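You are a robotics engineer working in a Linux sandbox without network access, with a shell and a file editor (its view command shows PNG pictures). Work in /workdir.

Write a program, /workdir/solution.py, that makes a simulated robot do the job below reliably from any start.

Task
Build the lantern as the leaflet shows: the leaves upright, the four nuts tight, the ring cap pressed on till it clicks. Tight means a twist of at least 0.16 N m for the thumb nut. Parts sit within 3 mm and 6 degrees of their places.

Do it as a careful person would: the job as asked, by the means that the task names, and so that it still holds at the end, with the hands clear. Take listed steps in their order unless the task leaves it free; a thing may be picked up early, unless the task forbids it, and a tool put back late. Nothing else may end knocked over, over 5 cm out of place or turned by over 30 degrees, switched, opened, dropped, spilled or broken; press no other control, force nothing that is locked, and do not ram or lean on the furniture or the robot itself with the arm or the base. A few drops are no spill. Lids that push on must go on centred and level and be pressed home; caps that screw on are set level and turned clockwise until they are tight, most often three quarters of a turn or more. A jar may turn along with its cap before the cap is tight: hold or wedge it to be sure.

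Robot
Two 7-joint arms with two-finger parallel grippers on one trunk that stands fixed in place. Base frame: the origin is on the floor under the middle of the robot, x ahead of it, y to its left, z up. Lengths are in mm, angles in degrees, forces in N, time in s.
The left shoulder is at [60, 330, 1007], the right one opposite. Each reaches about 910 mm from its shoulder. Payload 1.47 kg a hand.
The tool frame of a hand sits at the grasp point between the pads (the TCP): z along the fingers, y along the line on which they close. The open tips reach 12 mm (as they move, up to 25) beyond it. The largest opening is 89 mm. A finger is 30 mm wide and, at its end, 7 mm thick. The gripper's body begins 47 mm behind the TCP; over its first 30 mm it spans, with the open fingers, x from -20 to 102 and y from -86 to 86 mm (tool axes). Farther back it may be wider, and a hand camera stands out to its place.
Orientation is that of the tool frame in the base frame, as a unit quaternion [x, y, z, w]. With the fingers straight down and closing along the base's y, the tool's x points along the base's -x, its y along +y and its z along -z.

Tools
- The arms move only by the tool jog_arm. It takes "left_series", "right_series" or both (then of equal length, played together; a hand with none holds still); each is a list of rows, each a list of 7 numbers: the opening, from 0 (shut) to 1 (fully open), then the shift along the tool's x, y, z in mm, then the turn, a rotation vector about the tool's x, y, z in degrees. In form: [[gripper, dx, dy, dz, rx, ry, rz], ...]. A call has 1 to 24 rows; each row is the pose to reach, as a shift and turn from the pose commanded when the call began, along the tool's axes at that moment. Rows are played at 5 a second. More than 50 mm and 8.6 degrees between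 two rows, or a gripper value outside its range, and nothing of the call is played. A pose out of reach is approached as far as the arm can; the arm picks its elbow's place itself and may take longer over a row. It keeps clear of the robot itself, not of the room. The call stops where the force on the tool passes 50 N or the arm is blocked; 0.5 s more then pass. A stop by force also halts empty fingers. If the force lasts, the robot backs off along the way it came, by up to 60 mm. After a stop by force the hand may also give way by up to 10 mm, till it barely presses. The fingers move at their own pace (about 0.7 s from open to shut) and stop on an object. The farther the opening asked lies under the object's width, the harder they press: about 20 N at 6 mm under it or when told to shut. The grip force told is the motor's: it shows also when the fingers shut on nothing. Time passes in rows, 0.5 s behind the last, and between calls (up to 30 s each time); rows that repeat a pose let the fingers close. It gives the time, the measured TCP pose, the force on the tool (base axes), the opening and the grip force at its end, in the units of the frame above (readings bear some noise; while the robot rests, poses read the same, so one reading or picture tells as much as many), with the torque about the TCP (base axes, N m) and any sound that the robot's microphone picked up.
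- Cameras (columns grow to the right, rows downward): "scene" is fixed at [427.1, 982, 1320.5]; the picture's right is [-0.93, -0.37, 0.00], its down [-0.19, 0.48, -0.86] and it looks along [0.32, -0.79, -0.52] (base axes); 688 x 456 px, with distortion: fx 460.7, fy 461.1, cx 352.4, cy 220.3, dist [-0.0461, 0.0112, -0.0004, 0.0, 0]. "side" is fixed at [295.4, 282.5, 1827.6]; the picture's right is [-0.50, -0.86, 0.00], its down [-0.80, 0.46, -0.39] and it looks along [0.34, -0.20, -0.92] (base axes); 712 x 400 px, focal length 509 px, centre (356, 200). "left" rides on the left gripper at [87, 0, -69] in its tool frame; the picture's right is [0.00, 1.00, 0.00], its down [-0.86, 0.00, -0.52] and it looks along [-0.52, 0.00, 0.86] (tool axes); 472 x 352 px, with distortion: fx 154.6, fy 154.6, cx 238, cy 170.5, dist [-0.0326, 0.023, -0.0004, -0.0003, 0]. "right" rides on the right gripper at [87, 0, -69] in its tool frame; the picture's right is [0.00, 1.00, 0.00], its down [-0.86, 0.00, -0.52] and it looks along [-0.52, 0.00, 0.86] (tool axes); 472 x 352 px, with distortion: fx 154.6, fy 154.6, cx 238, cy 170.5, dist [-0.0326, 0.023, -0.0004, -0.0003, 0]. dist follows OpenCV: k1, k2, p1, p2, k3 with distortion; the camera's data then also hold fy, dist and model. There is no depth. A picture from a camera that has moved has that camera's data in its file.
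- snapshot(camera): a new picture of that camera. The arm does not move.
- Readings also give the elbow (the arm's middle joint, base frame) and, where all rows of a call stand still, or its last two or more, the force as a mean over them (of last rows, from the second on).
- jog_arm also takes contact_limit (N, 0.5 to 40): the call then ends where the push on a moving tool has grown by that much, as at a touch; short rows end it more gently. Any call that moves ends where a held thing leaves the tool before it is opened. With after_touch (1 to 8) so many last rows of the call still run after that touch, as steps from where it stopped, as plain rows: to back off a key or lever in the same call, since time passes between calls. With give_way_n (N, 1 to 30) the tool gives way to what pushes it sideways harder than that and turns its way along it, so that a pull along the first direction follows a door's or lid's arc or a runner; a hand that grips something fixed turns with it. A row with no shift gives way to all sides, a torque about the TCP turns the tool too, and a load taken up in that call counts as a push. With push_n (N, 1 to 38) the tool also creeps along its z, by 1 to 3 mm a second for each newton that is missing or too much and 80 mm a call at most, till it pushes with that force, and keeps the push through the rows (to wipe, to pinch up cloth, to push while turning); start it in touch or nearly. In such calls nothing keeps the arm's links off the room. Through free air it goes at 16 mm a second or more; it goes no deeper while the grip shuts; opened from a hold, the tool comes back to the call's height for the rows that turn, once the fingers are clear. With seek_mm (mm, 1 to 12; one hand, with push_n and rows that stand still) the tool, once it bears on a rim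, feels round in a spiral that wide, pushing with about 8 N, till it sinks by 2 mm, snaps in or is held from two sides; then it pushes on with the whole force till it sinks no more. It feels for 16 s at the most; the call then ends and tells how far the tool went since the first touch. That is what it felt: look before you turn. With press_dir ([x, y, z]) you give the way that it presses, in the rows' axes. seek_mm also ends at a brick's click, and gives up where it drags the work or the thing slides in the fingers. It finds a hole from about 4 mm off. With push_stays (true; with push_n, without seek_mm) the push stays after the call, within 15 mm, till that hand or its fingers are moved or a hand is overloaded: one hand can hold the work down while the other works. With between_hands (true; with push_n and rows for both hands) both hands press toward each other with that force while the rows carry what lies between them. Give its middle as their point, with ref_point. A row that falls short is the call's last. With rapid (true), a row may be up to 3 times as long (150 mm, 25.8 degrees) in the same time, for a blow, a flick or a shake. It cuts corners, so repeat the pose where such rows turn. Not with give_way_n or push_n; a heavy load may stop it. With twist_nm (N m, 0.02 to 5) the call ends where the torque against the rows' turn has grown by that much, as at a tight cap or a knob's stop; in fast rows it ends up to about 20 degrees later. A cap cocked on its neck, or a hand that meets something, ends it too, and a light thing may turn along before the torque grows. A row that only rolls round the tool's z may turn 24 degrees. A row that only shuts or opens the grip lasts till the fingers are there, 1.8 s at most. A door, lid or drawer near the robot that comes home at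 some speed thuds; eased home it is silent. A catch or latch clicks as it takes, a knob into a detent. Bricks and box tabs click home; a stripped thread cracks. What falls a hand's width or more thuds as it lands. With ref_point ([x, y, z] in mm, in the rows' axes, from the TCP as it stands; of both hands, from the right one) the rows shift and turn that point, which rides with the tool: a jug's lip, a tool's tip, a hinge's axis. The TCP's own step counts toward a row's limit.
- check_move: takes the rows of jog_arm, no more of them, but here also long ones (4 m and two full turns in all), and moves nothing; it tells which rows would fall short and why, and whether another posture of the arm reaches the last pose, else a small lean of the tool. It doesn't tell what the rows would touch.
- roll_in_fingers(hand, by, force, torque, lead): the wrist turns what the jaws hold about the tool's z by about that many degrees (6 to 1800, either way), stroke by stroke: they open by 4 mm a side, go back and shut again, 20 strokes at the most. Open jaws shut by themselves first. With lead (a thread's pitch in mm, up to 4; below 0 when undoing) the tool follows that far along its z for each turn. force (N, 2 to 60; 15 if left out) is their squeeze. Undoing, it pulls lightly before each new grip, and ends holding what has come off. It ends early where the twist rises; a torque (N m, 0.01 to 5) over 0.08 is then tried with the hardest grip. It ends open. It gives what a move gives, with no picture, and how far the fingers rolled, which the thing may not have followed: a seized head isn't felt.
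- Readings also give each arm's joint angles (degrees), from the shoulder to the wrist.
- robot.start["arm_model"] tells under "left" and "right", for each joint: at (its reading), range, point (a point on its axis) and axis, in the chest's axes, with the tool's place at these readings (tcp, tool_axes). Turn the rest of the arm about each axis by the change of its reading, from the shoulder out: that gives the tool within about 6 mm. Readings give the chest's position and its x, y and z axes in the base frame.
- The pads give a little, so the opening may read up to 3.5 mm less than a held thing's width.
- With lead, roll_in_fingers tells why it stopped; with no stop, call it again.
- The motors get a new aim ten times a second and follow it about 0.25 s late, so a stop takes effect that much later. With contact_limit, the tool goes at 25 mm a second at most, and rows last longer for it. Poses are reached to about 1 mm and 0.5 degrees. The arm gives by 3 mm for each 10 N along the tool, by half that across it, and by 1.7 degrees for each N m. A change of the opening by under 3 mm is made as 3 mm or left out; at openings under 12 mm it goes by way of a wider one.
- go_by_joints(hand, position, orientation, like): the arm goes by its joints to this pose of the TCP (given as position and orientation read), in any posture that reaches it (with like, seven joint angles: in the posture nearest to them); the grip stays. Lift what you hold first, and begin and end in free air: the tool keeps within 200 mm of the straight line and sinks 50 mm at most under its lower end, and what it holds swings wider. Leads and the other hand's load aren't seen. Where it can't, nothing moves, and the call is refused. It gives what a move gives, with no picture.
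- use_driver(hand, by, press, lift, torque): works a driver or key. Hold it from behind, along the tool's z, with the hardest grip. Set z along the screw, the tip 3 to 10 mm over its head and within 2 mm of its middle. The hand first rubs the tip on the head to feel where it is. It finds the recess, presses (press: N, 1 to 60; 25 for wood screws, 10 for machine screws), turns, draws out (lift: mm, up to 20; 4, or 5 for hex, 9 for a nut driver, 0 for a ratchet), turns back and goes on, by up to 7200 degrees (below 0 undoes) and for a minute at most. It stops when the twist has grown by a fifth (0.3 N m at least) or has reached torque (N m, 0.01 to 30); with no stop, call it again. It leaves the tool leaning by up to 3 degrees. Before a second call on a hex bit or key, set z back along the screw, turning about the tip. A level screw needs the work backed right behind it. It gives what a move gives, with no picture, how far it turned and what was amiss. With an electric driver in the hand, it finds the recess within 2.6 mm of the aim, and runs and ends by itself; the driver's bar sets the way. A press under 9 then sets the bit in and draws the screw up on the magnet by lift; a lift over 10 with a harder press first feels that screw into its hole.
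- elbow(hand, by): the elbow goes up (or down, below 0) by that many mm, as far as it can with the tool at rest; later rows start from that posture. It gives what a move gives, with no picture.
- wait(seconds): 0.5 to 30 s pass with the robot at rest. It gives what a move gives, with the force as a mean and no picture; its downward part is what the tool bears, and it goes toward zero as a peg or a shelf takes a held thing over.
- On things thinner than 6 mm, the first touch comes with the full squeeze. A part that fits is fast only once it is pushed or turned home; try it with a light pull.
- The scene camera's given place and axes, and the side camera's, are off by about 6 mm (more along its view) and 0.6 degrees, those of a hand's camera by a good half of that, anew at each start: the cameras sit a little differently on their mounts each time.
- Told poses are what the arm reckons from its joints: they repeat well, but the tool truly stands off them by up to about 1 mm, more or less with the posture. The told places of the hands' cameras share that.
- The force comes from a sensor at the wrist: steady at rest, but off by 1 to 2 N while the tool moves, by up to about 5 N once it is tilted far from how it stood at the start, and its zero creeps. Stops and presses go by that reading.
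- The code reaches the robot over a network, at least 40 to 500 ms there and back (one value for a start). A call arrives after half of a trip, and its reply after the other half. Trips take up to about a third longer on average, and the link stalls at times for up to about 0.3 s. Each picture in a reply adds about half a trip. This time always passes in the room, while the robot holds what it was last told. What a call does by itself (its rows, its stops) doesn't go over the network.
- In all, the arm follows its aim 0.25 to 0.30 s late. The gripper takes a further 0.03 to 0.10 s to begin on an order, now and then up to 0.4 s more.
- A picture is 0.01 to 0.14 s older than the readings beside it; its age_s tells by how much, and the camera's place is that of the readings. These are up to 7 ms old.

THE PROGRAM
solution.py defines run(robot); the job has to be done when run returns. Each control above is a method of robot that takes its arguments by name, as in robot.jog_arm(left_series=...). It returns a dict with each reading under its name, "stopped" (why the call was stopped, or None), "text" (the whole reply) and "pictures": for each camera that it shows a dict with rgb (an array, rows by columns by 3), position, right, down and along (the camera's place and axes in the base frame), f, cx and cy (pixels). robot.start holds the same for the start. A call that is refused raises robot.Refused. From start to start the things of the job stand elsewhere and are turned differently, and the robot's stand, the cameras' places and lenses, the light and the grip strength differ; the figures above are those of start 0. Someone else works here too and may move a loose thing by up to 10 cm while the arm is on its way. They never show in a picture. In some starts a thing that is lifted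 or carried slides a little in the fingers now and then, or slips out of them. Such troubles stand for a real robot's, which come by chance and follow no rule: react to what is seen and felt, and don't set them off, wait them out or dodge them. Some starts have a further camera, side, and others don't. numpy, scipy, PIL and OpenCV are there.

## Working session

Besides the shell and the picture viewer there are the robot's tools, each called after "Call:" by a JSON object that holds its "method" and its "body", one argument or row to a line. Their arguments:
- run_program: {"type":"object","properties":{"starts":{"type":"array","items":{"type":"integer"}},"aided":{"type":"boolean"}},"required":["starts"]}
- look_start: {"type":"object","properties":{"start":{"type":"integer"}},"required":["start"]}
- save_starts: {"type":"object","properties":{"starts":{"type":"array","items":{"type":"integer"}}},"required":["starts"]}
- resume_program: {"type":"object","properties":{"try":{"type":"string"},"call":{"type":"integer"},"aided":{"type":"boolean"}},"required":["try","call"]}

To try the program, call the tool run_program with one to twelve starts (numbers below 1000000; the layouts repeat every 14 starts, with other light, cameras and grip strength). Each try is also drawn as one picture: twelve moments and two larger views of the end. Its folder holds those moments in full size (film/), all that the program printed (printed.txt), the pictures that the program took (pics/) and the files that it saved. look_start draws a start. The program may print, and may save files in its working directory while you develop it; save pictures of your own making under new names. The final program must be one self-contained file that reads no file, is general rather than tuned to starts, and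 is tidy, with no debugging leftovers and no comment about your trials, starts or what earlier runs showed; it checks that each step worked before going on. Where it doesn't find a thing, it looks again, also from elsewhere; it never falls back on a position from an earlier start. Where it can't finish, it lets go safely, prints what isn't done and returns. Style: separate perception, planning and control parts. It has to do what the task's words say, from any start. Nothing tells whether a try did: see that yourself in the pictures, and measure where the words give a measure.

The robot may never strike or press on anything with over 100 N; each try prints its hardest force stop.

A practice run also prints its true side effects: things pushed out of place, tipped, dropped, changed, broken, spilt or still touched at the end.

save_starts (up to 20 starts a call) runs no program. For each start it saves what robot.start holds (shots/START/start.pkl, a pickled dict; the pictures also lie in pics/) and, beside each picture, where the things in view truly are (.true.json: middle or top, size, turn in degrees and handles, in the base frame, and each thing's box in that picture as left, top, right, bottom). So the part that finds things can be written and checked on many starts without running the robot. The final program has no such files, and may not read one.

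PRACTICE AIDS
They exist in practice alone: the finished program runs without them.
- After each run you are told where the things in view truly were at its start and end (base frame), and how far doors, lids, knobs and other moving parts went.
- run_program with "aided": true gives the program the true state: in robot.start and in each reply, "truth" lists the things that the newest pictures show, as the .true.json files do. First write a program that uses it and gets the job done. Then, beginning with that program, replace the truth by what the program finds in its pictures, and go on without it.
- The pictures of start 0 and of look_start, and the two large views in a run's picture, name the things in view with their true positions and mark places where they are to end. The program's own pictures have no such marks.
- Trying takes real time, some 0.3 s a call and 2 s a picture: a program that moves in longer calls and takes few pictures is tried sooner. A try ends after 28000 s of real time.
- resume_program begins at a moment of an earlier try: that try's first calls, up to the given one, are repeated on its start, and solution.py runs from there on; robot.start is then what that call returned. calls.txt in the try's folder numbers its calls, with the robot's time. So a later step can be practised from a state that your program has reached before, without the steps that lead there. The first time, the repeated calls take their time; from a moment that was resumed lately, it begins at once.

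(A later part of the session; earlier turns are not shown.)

View /workdir/view/a.png

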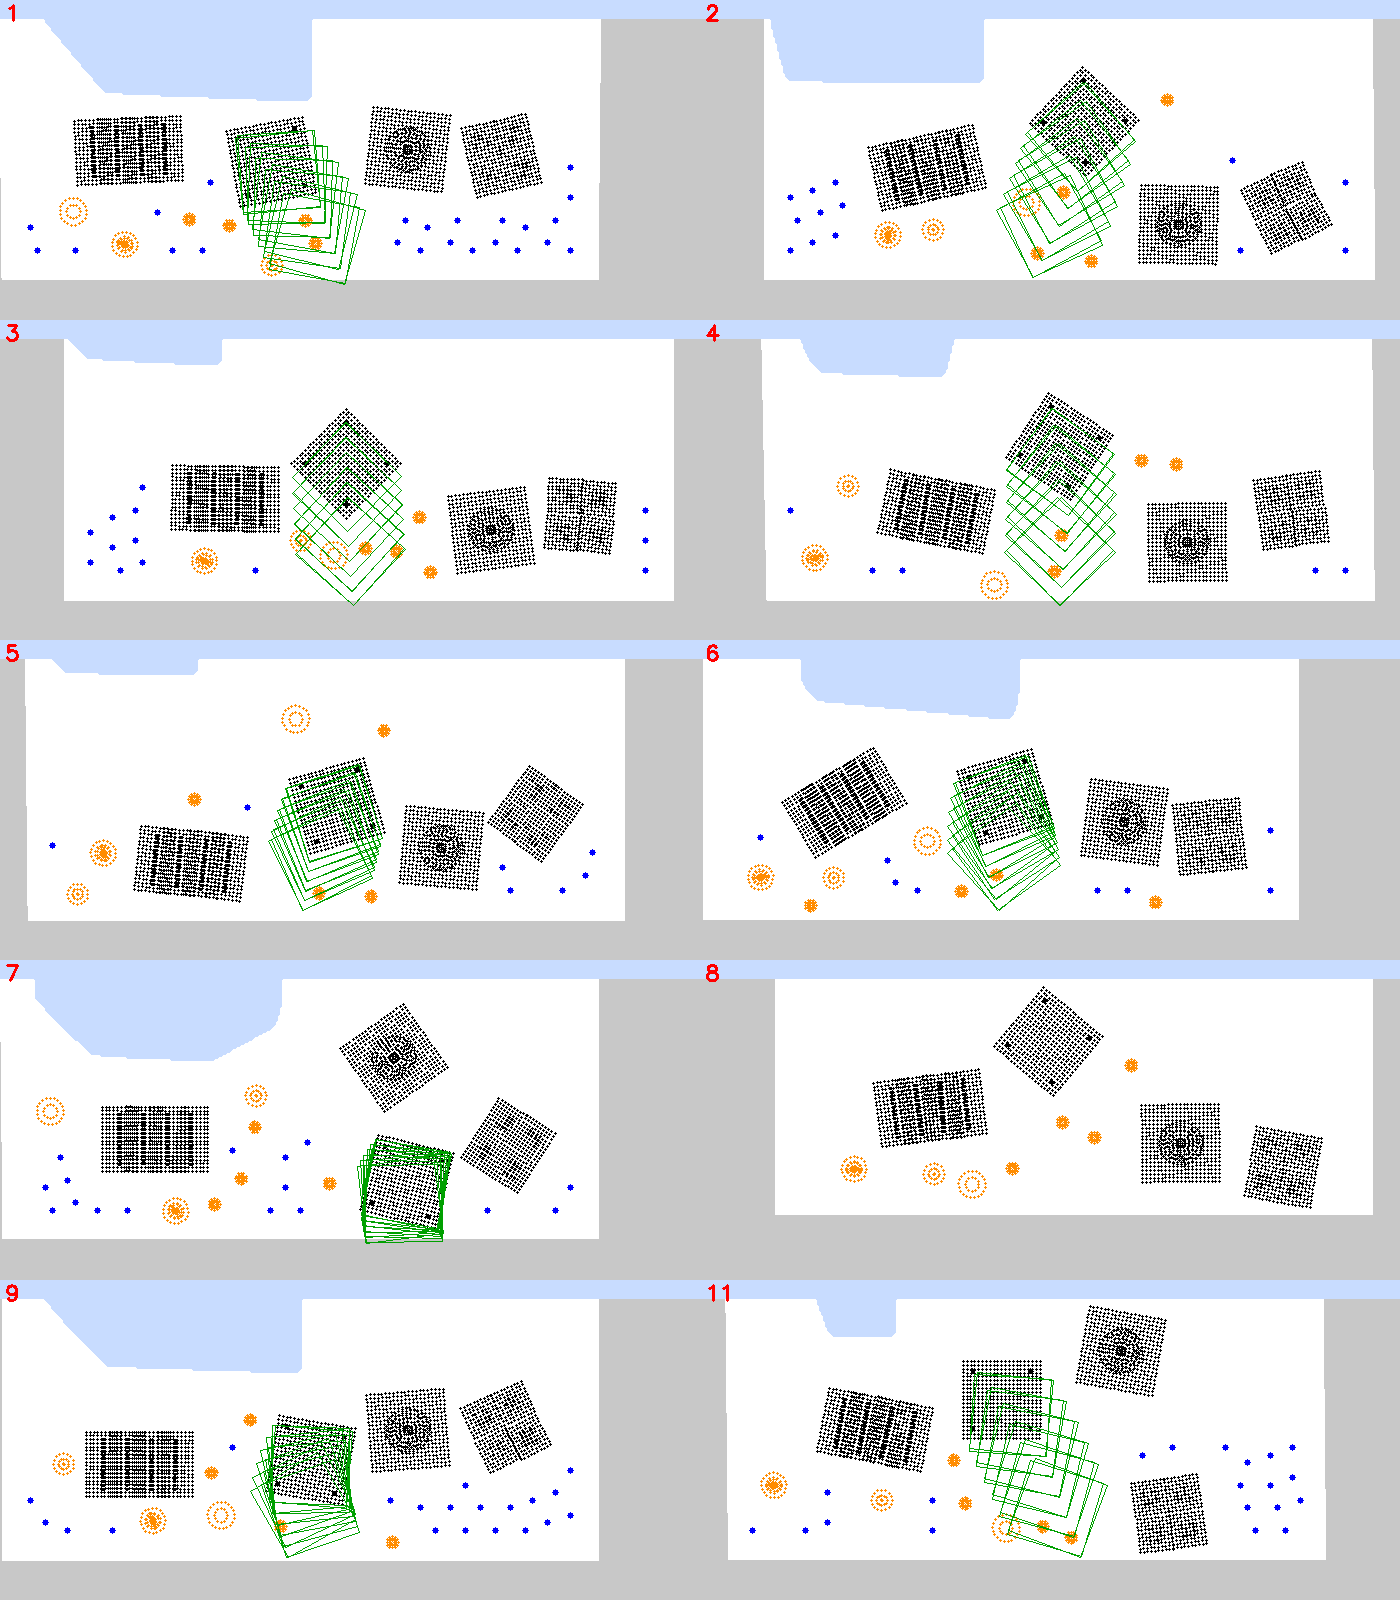

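```bash
cd /workdir && ls -la . src dev runs && wc -l src/* dev/*.py
```

```text
.:
total 100
drwxr-xr-x  9 agent agent  4096 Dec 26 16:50 .
drwxr-xr-x 22 root  root   4096 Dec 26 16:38 ..
drwxr-xr-x  2 agent agent  4096 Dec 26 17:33 dev
drwxr-xr-x  2 agent agent  4096 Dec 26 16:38 pics
drwxr-xr-x 22 agent agent  4096 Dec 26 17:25 runs
drwxr-xr-x 16 agent agent  4096 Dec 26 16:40 shots
-rw-r--r--  1 agent agent 59900 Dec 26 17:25 solution.py
drwxr-xr-x  2 agent agent  4096 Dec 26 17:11 src
drwxr-xr-x  3 agent agent  4096 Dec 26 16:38 start0
drwxr-xr-x  2 agent agent  4096 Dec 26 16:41 view

dev:
total 120
drwxr-xr-x 2 agent agent 4096 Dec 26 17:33 .
drwxr-xr-x 9 agent agent 4096 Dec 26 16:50 ..
-rw-r--r-- 1 agent agent  633 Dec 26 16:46 crops.py
-rw-r--r-- 1 agent agent 4714 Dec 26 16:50 ctl1.py
-rw-r--r-- 1 agent agent 1102 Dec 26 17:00 e1.py
-rw-r--r-- 1 agent agent 5924 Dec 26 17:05 e2.py
-rw-r--r-- 1 agent agent 1723 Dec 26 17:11 e3.py
-rw-r--r-- 1 agent agent  728 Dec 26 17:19 e4.py
-rw-r--r-- 1 agent agent  531 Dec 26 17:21 e5.py
-rw-r--r-- 1 agent agent 1075 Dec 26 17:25 e6.py
-rw-r--r-- 1 agent agent  694 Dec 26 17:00 exp_common.py
-rw-r--r-- 1 agent agent 1216 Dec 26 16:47 geo.py
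-rw-r--r-- 1 agent agent 2230 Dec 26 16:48 geo2.py
-rw-r--r-- 1 agent agent  901 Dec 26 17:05 hooks.py
-rw-r--r-- 1 agent agent 1581 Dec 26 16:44 kin0.py
-rwxr-xr-x 1 agent agent  166 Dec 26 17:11 lg.sh
-rw-r--r-- 1 agent agent 1851 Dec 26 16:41 lib0.py
-rw-r--r-- 1 agent agent 1897 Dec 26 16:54 load.py
-rw-r--r-- 1 agent agent 3658 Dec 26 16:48 measure.py
-rw-r--r-- 1 agent agent  939 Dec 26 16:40 mont.py
-rw-r--r-- 1 agent agent 1059 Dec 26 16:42 sheet.py
-rw-r--r-- 1 agent agent  777 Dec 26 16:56 test_find.py
-rw-r--r-- 1 agent agent 2502 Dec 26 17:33 test_site.py
-rw-r--r-- 1 agent agent  691 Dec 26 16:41 truth.py
-rw-r--r-- 1 agent agent  986 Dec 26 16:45 util0.py
-rw-r--r-- 1 agent agent 3646 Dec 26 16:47 vis1.py
-rw-r--r-- 1 agent agent 5746 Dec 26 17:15 x.py

runs:
total 88
drwxr-xr-x 22 agent agent 4096 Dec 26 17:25 .
drwxr-xr-x  9 agent agent 4096 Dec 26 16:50 ..
drwxr-xr-x  4 agent agent 4096 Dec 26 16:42 002_start0
drwxr-xr-x  4 agent agent 4096 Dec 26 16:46 003_start0
drwxr-xr-x  4 agent agent 4096 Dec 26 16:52 004_start1
drwxr-xr-x  4 agent agent 4096 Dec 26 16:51 004_start11
drwxr-xr-x  4 agent agent 4096 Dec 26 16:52 004_start2
drwxr-xr-x  4 agent agent 4096 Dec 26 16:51 004_start3
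drwxr-xr-x  4 agent agent 4096 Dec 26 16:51 004_start4
drwxr-xr-x  4 agent agent 4096 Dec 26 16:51 004_start5
drwxr-xr-x  4 agent agent 4096 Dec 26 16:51 004_start6
drwxr-xr-x  4 agent agent 4096 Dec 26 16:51 004_start7
drwxr-xr-x  4 agent agent 4096 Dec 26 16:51 004_start8
drwxr-xr-x  4 agent agent 4096 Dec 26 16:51 004_start9
drwxr-xr-x  3 agent agent 4096 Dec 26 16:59 005_start7
drwxr-xr-x  4 agent agent 4096 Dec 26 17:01 006_start7
drwxr-xr-x  4 agent agent 4096 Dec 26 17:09 007_start7
drwxr-xr-x  4 agent agent 4096 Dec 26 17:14 008_start7
drwxr-xr-x  4 agent agent 4096 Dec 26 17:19 009_start7
drwxr-xr-x  4 agent agent 4096 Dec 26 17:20 010_start7
drwxr-xr-x  4 agent agent 4096 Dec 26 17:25 011_start7
drwxr-xr-x  4 agent agent 4096 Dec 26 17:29 012_start7

src:
total 80
drwxr-xr-x 2 agent agent  4096 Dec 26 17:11 .
drwxr-xr-x 9 agent agent  4096 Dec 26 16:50 ..
-rw-r--r-- 1 agent agent  2252 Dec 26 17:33 00_head.py
-rw-r--r-- 1 agent agent 11130 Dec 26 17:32 10_kit.py
-rw-r--r-- 1 agent agent 14122 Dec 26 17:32 20_see.py
-rw-r--r-- 1 agent agent 14215 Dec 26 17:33 30_find.py
-rw-r--r-- 1 agent agent 19228 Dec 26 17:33 40_plan.py
-rw-r--r-- 1 agent agent  3061 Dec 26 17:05 50_control.py
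    87 src/00_head.py
   229 src/10_kit.py
   265 src/20_see.py
   266 src/30_find.py
   372 src/40_plan.py
    68 src/50_control.py
    12 dev/crops.py
    79 dev/ctl1.py
    24 dev/e1.py
    85 dev/e2.py
    29 dev/e3.py
    12 dev/e4.py
     8 dev/e5.py
    14 dev/e6.py
    14 dev/exp_common.py
    20 dev/geo.py
    36 dev/geo2.py
    13 dev/hooks.py
    31 dev/kin0.py
    34 dev/lib0.py
    28 dev/load.py
    53 dev/measure.py
    19 dev/mont.py
    17 dev/sheet.py
    11 dev/test_find.py
    27 dev/test_site.py
    14 dev/truth.py
    18 dev/util0.py
    75 dev/vis1.py
    82 dev/x.py
  2042 total
```

```bash
cd /workdir && cat src/00_head.py src/10_kit.py
```

```text
"""Builds the leaf lantern with two arms.

Parts of this file: frames, the kit's shapes, perception, planning, control, the job.
Lengths are in mm, angles in degrees, forces in N. A pose is a 4 x 4 matrix.
"""
import itertools

import cv2
import numpy as np
from scipy import ndimage
from scipy.optimize import linear_sum_assignment
from scipy.spatial import KDTree
from scipy.spatial.transform import Rotation

# ======================================================================================
# Frames
# ======================================================================================

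UP = np.array([0.0, 0.0, 1.0])


def pose(position=(0, 0, 0), rotation=None):
    T = np.eye(4)
    T[:3, 3] = position
    if rotation is not None:
        T[:3, :3] = rotation
    return T


def turn(vector):
    """Rotation matrix of a rotation vector."""
    return cv2.Rodrigues(np.radians(np.asarray(vector, float)))[0]


def turn_vector(R):
    return Rotation.from_matrix(R[:3, :3]).as_rotvec(degrees=True)


def upright(x, y, z, yaw=0.0):
    return pose((x, y, z), turn((0, 0, yaw)))


def inverse(T):
    return pose(-T[:3, :3].T @ T[:3, 3], T[:3, :3].T)


def apply(T, points):
    return np.asarray(points, float) @ T[:3, :3].T + T[:3, 3]


def shifted(T, shift):
    """T moved by a shift that is given in the frame that T is told in."""
    return pose(T[:3, 3] + np.asarray(shift, float), T[:3, :3])


def raised(T, height):
    return shifted(T, (0, 0, height))


def yaw_of(T):
    return float(np.degrees(np.arctan2(T[1, 0], T[0, 0])))


def lean_of(T):
    return float(np.degrees(np.arccos(np.clip(T[2, 2], -1, 1))))


def wrap(angle, period=360.0):
    return (angle + period / 2) % period - period / 2


def unit(v):
    return v / np.maximum(np.linalg.norm(v, axis=-1, keepdims=True), 1e-9)


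def direction(heading):
    return np.array([np.cos(np.radians(heading)), np.sin(np.radians(heading)), 0.0])


def distance(A, B):
    return float(np.linalg.norm(A[:3, 3] - B[:3, 3]))


def tool_pose(position, heading, tilt=0.0):
    """Fingers down, the camera on the side of `heading`, the finger tips swung that way by `tilt`."""
    return pose(position, turn((0, 0, heading)) @ turn((0, -tilt, 0)) @ np.diag([1.0, -1.0, -1.0]))


# ======================================================================================
# Shapes of the kit's parts and of the grippers
# ======================================================================================

TABLE = 740.0
BASE_THICK, ROOF_THICK, POCKET = 22.0, 10.0, 5.0
ROD_OFFSET, ROD_TOP = 58.0, 163.0
POST_HEIGHT, PANE_HEIGHT, NUT_HEIGHT = 125.0, 119.0, 15.0
RACK_THICK, RACK_FLOOR = 18.0, 6.0
CHIMNEY_TOP, STUD_TOP = 60.0, 68.0
FULL_OPENING = 88.8
CORNERS = ((-1, -1), (1, -1), (1, 1), (-1, 1))
BOX_CORNERS = np.array(list(itertools.product((-1, 1), repeat=3)))


def line_samples(a, b, pitch, outward):
    """Rows of (point, tangent, outward direction) along a straight edge."""
    length = np.linalg.norm(b - a)
    n = int(np.clip(round(length / pitch), 2, 24))
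    s = ((np.arange(n) + 1) / (n + 1))[:, None]
    return np.hstack([a + s * (b - a), np.tile((b - a) / length, (n, 1)), np.tile(outward, (n, 1))])


def circle_samples(centre, radius, pitch):
    n = int(np.clip(round(2 * np.pi * radius / pitch), 12, 40))
    t = np.arange(n) * 2 * np.pi / n
    radial = np.stack([np.cos(t), np.sin(t), 0 * t], 1)
    return np.hstack([centre + radius * radial, np.cross(UP, radial), radial])


class Box:
    """A solid; `material` is what it looks like, None if its outline isn't to be used."""

    def __init__(self, centre, half, material=None):
        self.centre, self.half, self.material = np.array(centre, float), np.array(half, float), material

    def moved(self, T):
        return Box(apply(T, self.centre), np.abs(T[:3, :3]) @ self.half, self.material)

    def hull(self, grow=0.0):
        return self.centre + (self.half + grow) * BOX_CORNERS

    def skin(self, pitch):
        axes = [np.linspace(-h, h, int(2 * h / pitch) + 2) for h in self.half]
        points = np.stack(np.meshgrid(*axes), -1).reshape(-1, 3)
        return self.centre + points[(np.abs(points) > self.half - 1e-6).any(1)]

    def gap(self, points):
        d = np.abs(points - self.centre) - self.half
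        return np.linalg.norm(np.maximum(d, 0), axis=1) + np.minimum(d.max(1), 0)

    def hides(self, points, eye, grow):
        half = np.maximum(self.half + grow, 0.05)
        start, step = points - self.centre, eye - points
        step = np.where(np.abs(step) < 1e-9, 1e-9, step)
        a, b = (-half - start) / step, (half - start) / step
        return np.maximum(np.minimum(a, b).max(1), 0) < np.minimum(np.maximum(a, b).min(1), 1)

    def outline(self, eye, pitch):
        sight, edges = eye - self.centre, []
        for k, (si, sj) in itertools.product(range(3), CORNERS):
            i, j = (k + 1) % 3, (k + 2) % 3
            if self.half[k] > 3 and (si * sight[i] > self.half[i]) != (sj * sight[j] > self.half[j]):
                outward = si * np.eye(3)[i] + sj * np.eye(3)[j]
                middle, along = self.centre + outward * self.half, np.eye(3)[k] * self.half
                edges.append(line_samples(middle - along, middle + along, pitch, outward))
        return edges


class Cone:
    """An upright solid of radius r0 at the height z0 and r1 at z1."""

    def __init__(self, z0, r0, z1, r1, material=None, x=0.0, y=0.0, rims=(True, True)):
        self.z0, self.r0, self.z1, self.r1, self.material, self.rims = z0, r0, z1, r1, material, rims
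        self.axis, self.slope = np.array([x, y, 0.0]), (r1 - r0) / (z1 - z0)

    def moved(self, T):
        x, y, z = apply(T, self.axis)
        return Cone(self.z0 + z, self.r0, self.z1 + z, self.r1, self.material, x, y, self.rims)

    def hull(self, grow=0.0):
        return np.vstack([circle_samples(self.axis + z * UP, r + grow, 1e3)[:, :3]
                          for z, r in ((self.z0 - grow, self.r0), (self.z1 + grow, self.r1))])

    def skin(self, pitch):
        heights = np.linspace(self.z0, self.z1, int((self.z1 - self.z0) / pitch) + 2)
        rings = [(z, self.r0 + self.slope * (z - self.z0)) for z in heights] + [(self.z1, self.r1 / 2)]
        return np.vstack([circle_samples(self.axis + z * UP, r, pitch)[::1 if r > 4 else 3, :3] for z, r in rings])

    def gap(self, points):
        p = points - self.axis
        z = np.clip(p[:, 2], self.z0, self.z1)
        d = np.stack([(np.hypot(p[:, 0], p[:, 1]) - self.r0 - self.slope * (z - self.z0)) / np.hypot(1, self.slope),
                      np.maximum(self.z0 - p[:, 2], p[:, 2] - self.z1)], 1)
        return np.linalg.norm(np.maximum(d, 0), axis=1) + np.minimum(d.max(1), 0)

    def hides(self, points, eye, grow):
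        start, step = points - self.axis, eye - points
        dz = np.where(np.abs(step[:, 2]) < 1e-9, 1e-9, step[:, 2])
        a, b = (self.z0 - grow - start[:, 2]) / dz, (self.z1 + grow - start[:, 2]) / dz
        enter, leave = np.maximum(np.minimum(a, b), 0), np.minimum(np.maximum(a, b), 1)
        r, dr = self.r0 + grow + self.slope * (start[:, 2] - self.z0), self.slope * dz
        A = (step[:, :2] ** 2).sum(1) - dr ** 2
        B = (start[:, :2] * step[:, :2]).sum(1) - r * dr
        C = (start[:, :2] ** 2).sum(1) - r ** 2
        nearest = np.clip(-B / np.maximum(A, 1e-9), enter, leave)
        return (enter < leave) & (np.min([A * t * t + 2 * B * t + C for t in (enter, nearest, leave)], 0) < 0)

    def outline(self, eye, pitch):
        sight, edges = eye - self.axis, []
        radius = self.r0 + self.slope * (sight[2] - self.z0)
        ends = ((self.z0, self.r0, sight[2] < self.z0), (self.z1, self.r1, sight[2] > self.z1))
        for z, r, face_seen in itertools.compress(ends, self.rims):
            rim = circle_samples(self.axis + z * UP, r, pitch)
            edges.append(rim[(rim[:, 6:] @ sight > radius) != face_seen])
        aside = np.hypot(sight[0], sight[1])
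        if aside > abs(radius) and self.z1 - self.z0 > 6:
            for sign in (-1, 1):
                radial = direction(np.degrees(np.arctan2(sight[1], sight[0]) + sign * np.arccos(radius / aside)))
                edges.append(line_samples(self.axis + self.r0 * radial + self.z0 * UP,
                                          self.axis + self.r1 * radial + self.z1 * UP, pitch, radial))
        return edges


class Hoop(Box):
    """A ring of wire that stands upright and fills this box."""

    def moved(self, T):
        box = super().moved(T)
        return Hoop(box.centre, box.half, self.material)

    def hides(self, points, eye, grow):
        return np.zeros(len(points), bool)

    def outline(self, eye, pitch):
        wire, level = self.half.min(), np.eye(3)[self.half[:2].argmax()]
        angles = np.radians(np.arange(-50, 231, 20))[:, None]
        middle = self.centre + (self.half[2] - wire) * (np.cos(angles) * level + np.sin(angles) * UP)
        tangent = np.cos(angles) * UP - np.sin(angles) * level
        aside = unit(np.cross(tangent, eye - middle))
        return [np.hstack([middle + sign * wire * aside, tangent, sign * aside]) for sign in (-1, 1)]


class Shape:
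    """Solids and dark holes (x, y, z, radius) in a frame at the middle of the part's foot."""

    def __init__(self, solids, holes=(), count=1, symmetry=0):
        self.solids, self.holes, self.count, self.symmetry = solids, holes, count, symmetry
        self.hull = np.vstack([solid.hull() for solid in solids])
        self.skin = np.vstack([solid.skin(8.0) for solid in solids])
        self.height = self.hull[:, 2].max()
        self.radius = np.hypot(self.hull[:, 0], self.hull[:, 1]).max()

    def joined(self, other, seat):
        """This shape with another one mounted on it, at right angles."""
        return Shape(self.solids + [solid.moved(seat) for solid in other.solids], symmetry=self.symmetry)

    def outline(self, eye, pitch):
        """Pairs of (material, samples) for the edges that may show from `eye`."""
        edges = [(s.material, e) for s in self.solids if s.material for e in s.outline(eye, pitch)]
        return edges + [("hole", circle_samples(np.array([x, y, z]), r, pitch))
                        for x, y, z, r in self.holes if eye[2] - z > 0.3 * np.hypot(eye[0] - x, eye[1] - y)]


SHAPES = {
    "base": Shape([Box((0, 0, 10.8), (76.8, 76.8, 10.8), "wood")]
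                  + [Cone(24, 2.6, ROD_TOP, 2.6, "steel", a * ROD_OFFSET, b * ROD_OFFSET, (False, False))
                     for a, b in CORNERS], symmetry=90),
    "roof": Shape([Box((0, 0, 4.8), (76.8, 76.8, 4.8), "wood"), Cone(10, 43, 32, 18, "copper", rims=(True, False)),
                   Cone(32, 18, CHIMNEY_TOP, 18, "metal", rims=(False, True)),
                   Cone(CHIMNEY_TOP, 8, STUD_TOP, 8, "metal", rims=(False, True))],
                  [(a * ROD_OFFSET, b * ROD_OFFSET, ROOF_THICK, 3.4) for a, b in CORNERS], symmetry=90),
    "post": Shape([Box((0, 0, 62.4), (11.7, 11.7, 62.4), "wood")], [(0, 0, 124, 3.45)], 4, 360),
    "pane": Shape([Box((0, 0, 59.5), (49.3, 1.5, 59.4), "film")], count=4, symmetry=180),
    "dish": Shape([Cone(0, 26.8, 20, 26.8, "brass")]),
    "candle": Shape([Cone(0, 20.6, 70, 20.6, "wax"), Cone(70, 1, 77, 1)]),
    "nut": Shape([Cone(0, 7.5, 4.5, 7.5), Cone(4.5, 11.4, NUT_HEIGHT, 11.4, "brass")], [(0, 0, NUT_HEIGHT, 2.85)], 4),
    "cap": Shape([Cone(0, 24.9, 8.7, 24.9, "copper"), Cone(8.7, 24.9, 24, 6),
                  Hoop((0, 0, 39.5), (15.5, 2, 15.5), "brass")], symmetry=180),
    "post rack": Shape([Box((0, 0, 9), (33, 33, 9))]),
    "pane rack": Shape([Box((0, 0, 9), (64, 34, 9))]),
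}

# Where each part belongs, in the base's frame, in the leaflet's order.
POST_FOOT = BASE_THICK - POCKET
ROOF_FOOT = POST_FOOT + POST_HEIGHT
SEATS = {
    "dish": [upright(0, 0, POST_FOOT)],
    "candle": [upright(0, 0, POST_FOOT + 4)],
    "post": [upright(0, 0, POST_FOOT, yaw) @ upright(-ROD_OFFSET, -ROD_OFFSET, 0) for yaw in range(0, 360, 90)],
    "pane": [upright(0, 0, BASE_THICK, yaw) @ upright(0, ROD_OFFSET, 0) for yaw in range(0, 360, 90)],
    "roof": [upright(0, 0, ROOF_FOOT)],
    "nut": [upright(a * ROD_OFFSET, b * ROD_OFFSET, ROOF_FOOT + ROOF_THICK) for a, b in CORNERS],
    "cap": [upright(0, 0, ROOF_FOOT + CHIMNEY_TOP)],
}

HAND_CAMERA = Box((70, 0, -82), (33, 45, 34))


def tip_reach(opening):
    """How far the finger tips stand beyond the TCP; they swing on 55 mm links."""
    return np.sqrt(55.0 ** 2 - (35.5 - (FULL_OPENING - opening) / 2) ** 2) - 30.0


def gripper_solids(opening):
    """Body, knuckles and fingers in the tool frame."""
    tip, half = tip_reach(opening), opening / 2
    solids = [Box((0, 0, -61), (29, 50, 14)), Box((0, 0, -160), (39, 52, 85))]
    for side in (-1, 1):
        solids += [Box((0, side * (half + 4), tip - 19), (15, 4, 19)),
                   Box((0, side * (half + 13), tip - 42), (14, 13, 12)),
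                   Box((0, side * (half + 22), tip - 62), (15, 20, 14))]
    return solids


class Part:
    """A thing of the job. While `hand` names a hand, `pose` is told in that hand's tool frame."""

    def __init__(self, kind, where):
        self.kind, self.shape, self.pose, self.hand = kind, SHAPES[kind], where, None

    def pose_in(self, tools):
        return tools[self.hand] @ self.pose if self.hand else self.pose

    @property
    def xy(self):
        return self.pose[:2, 3]
```

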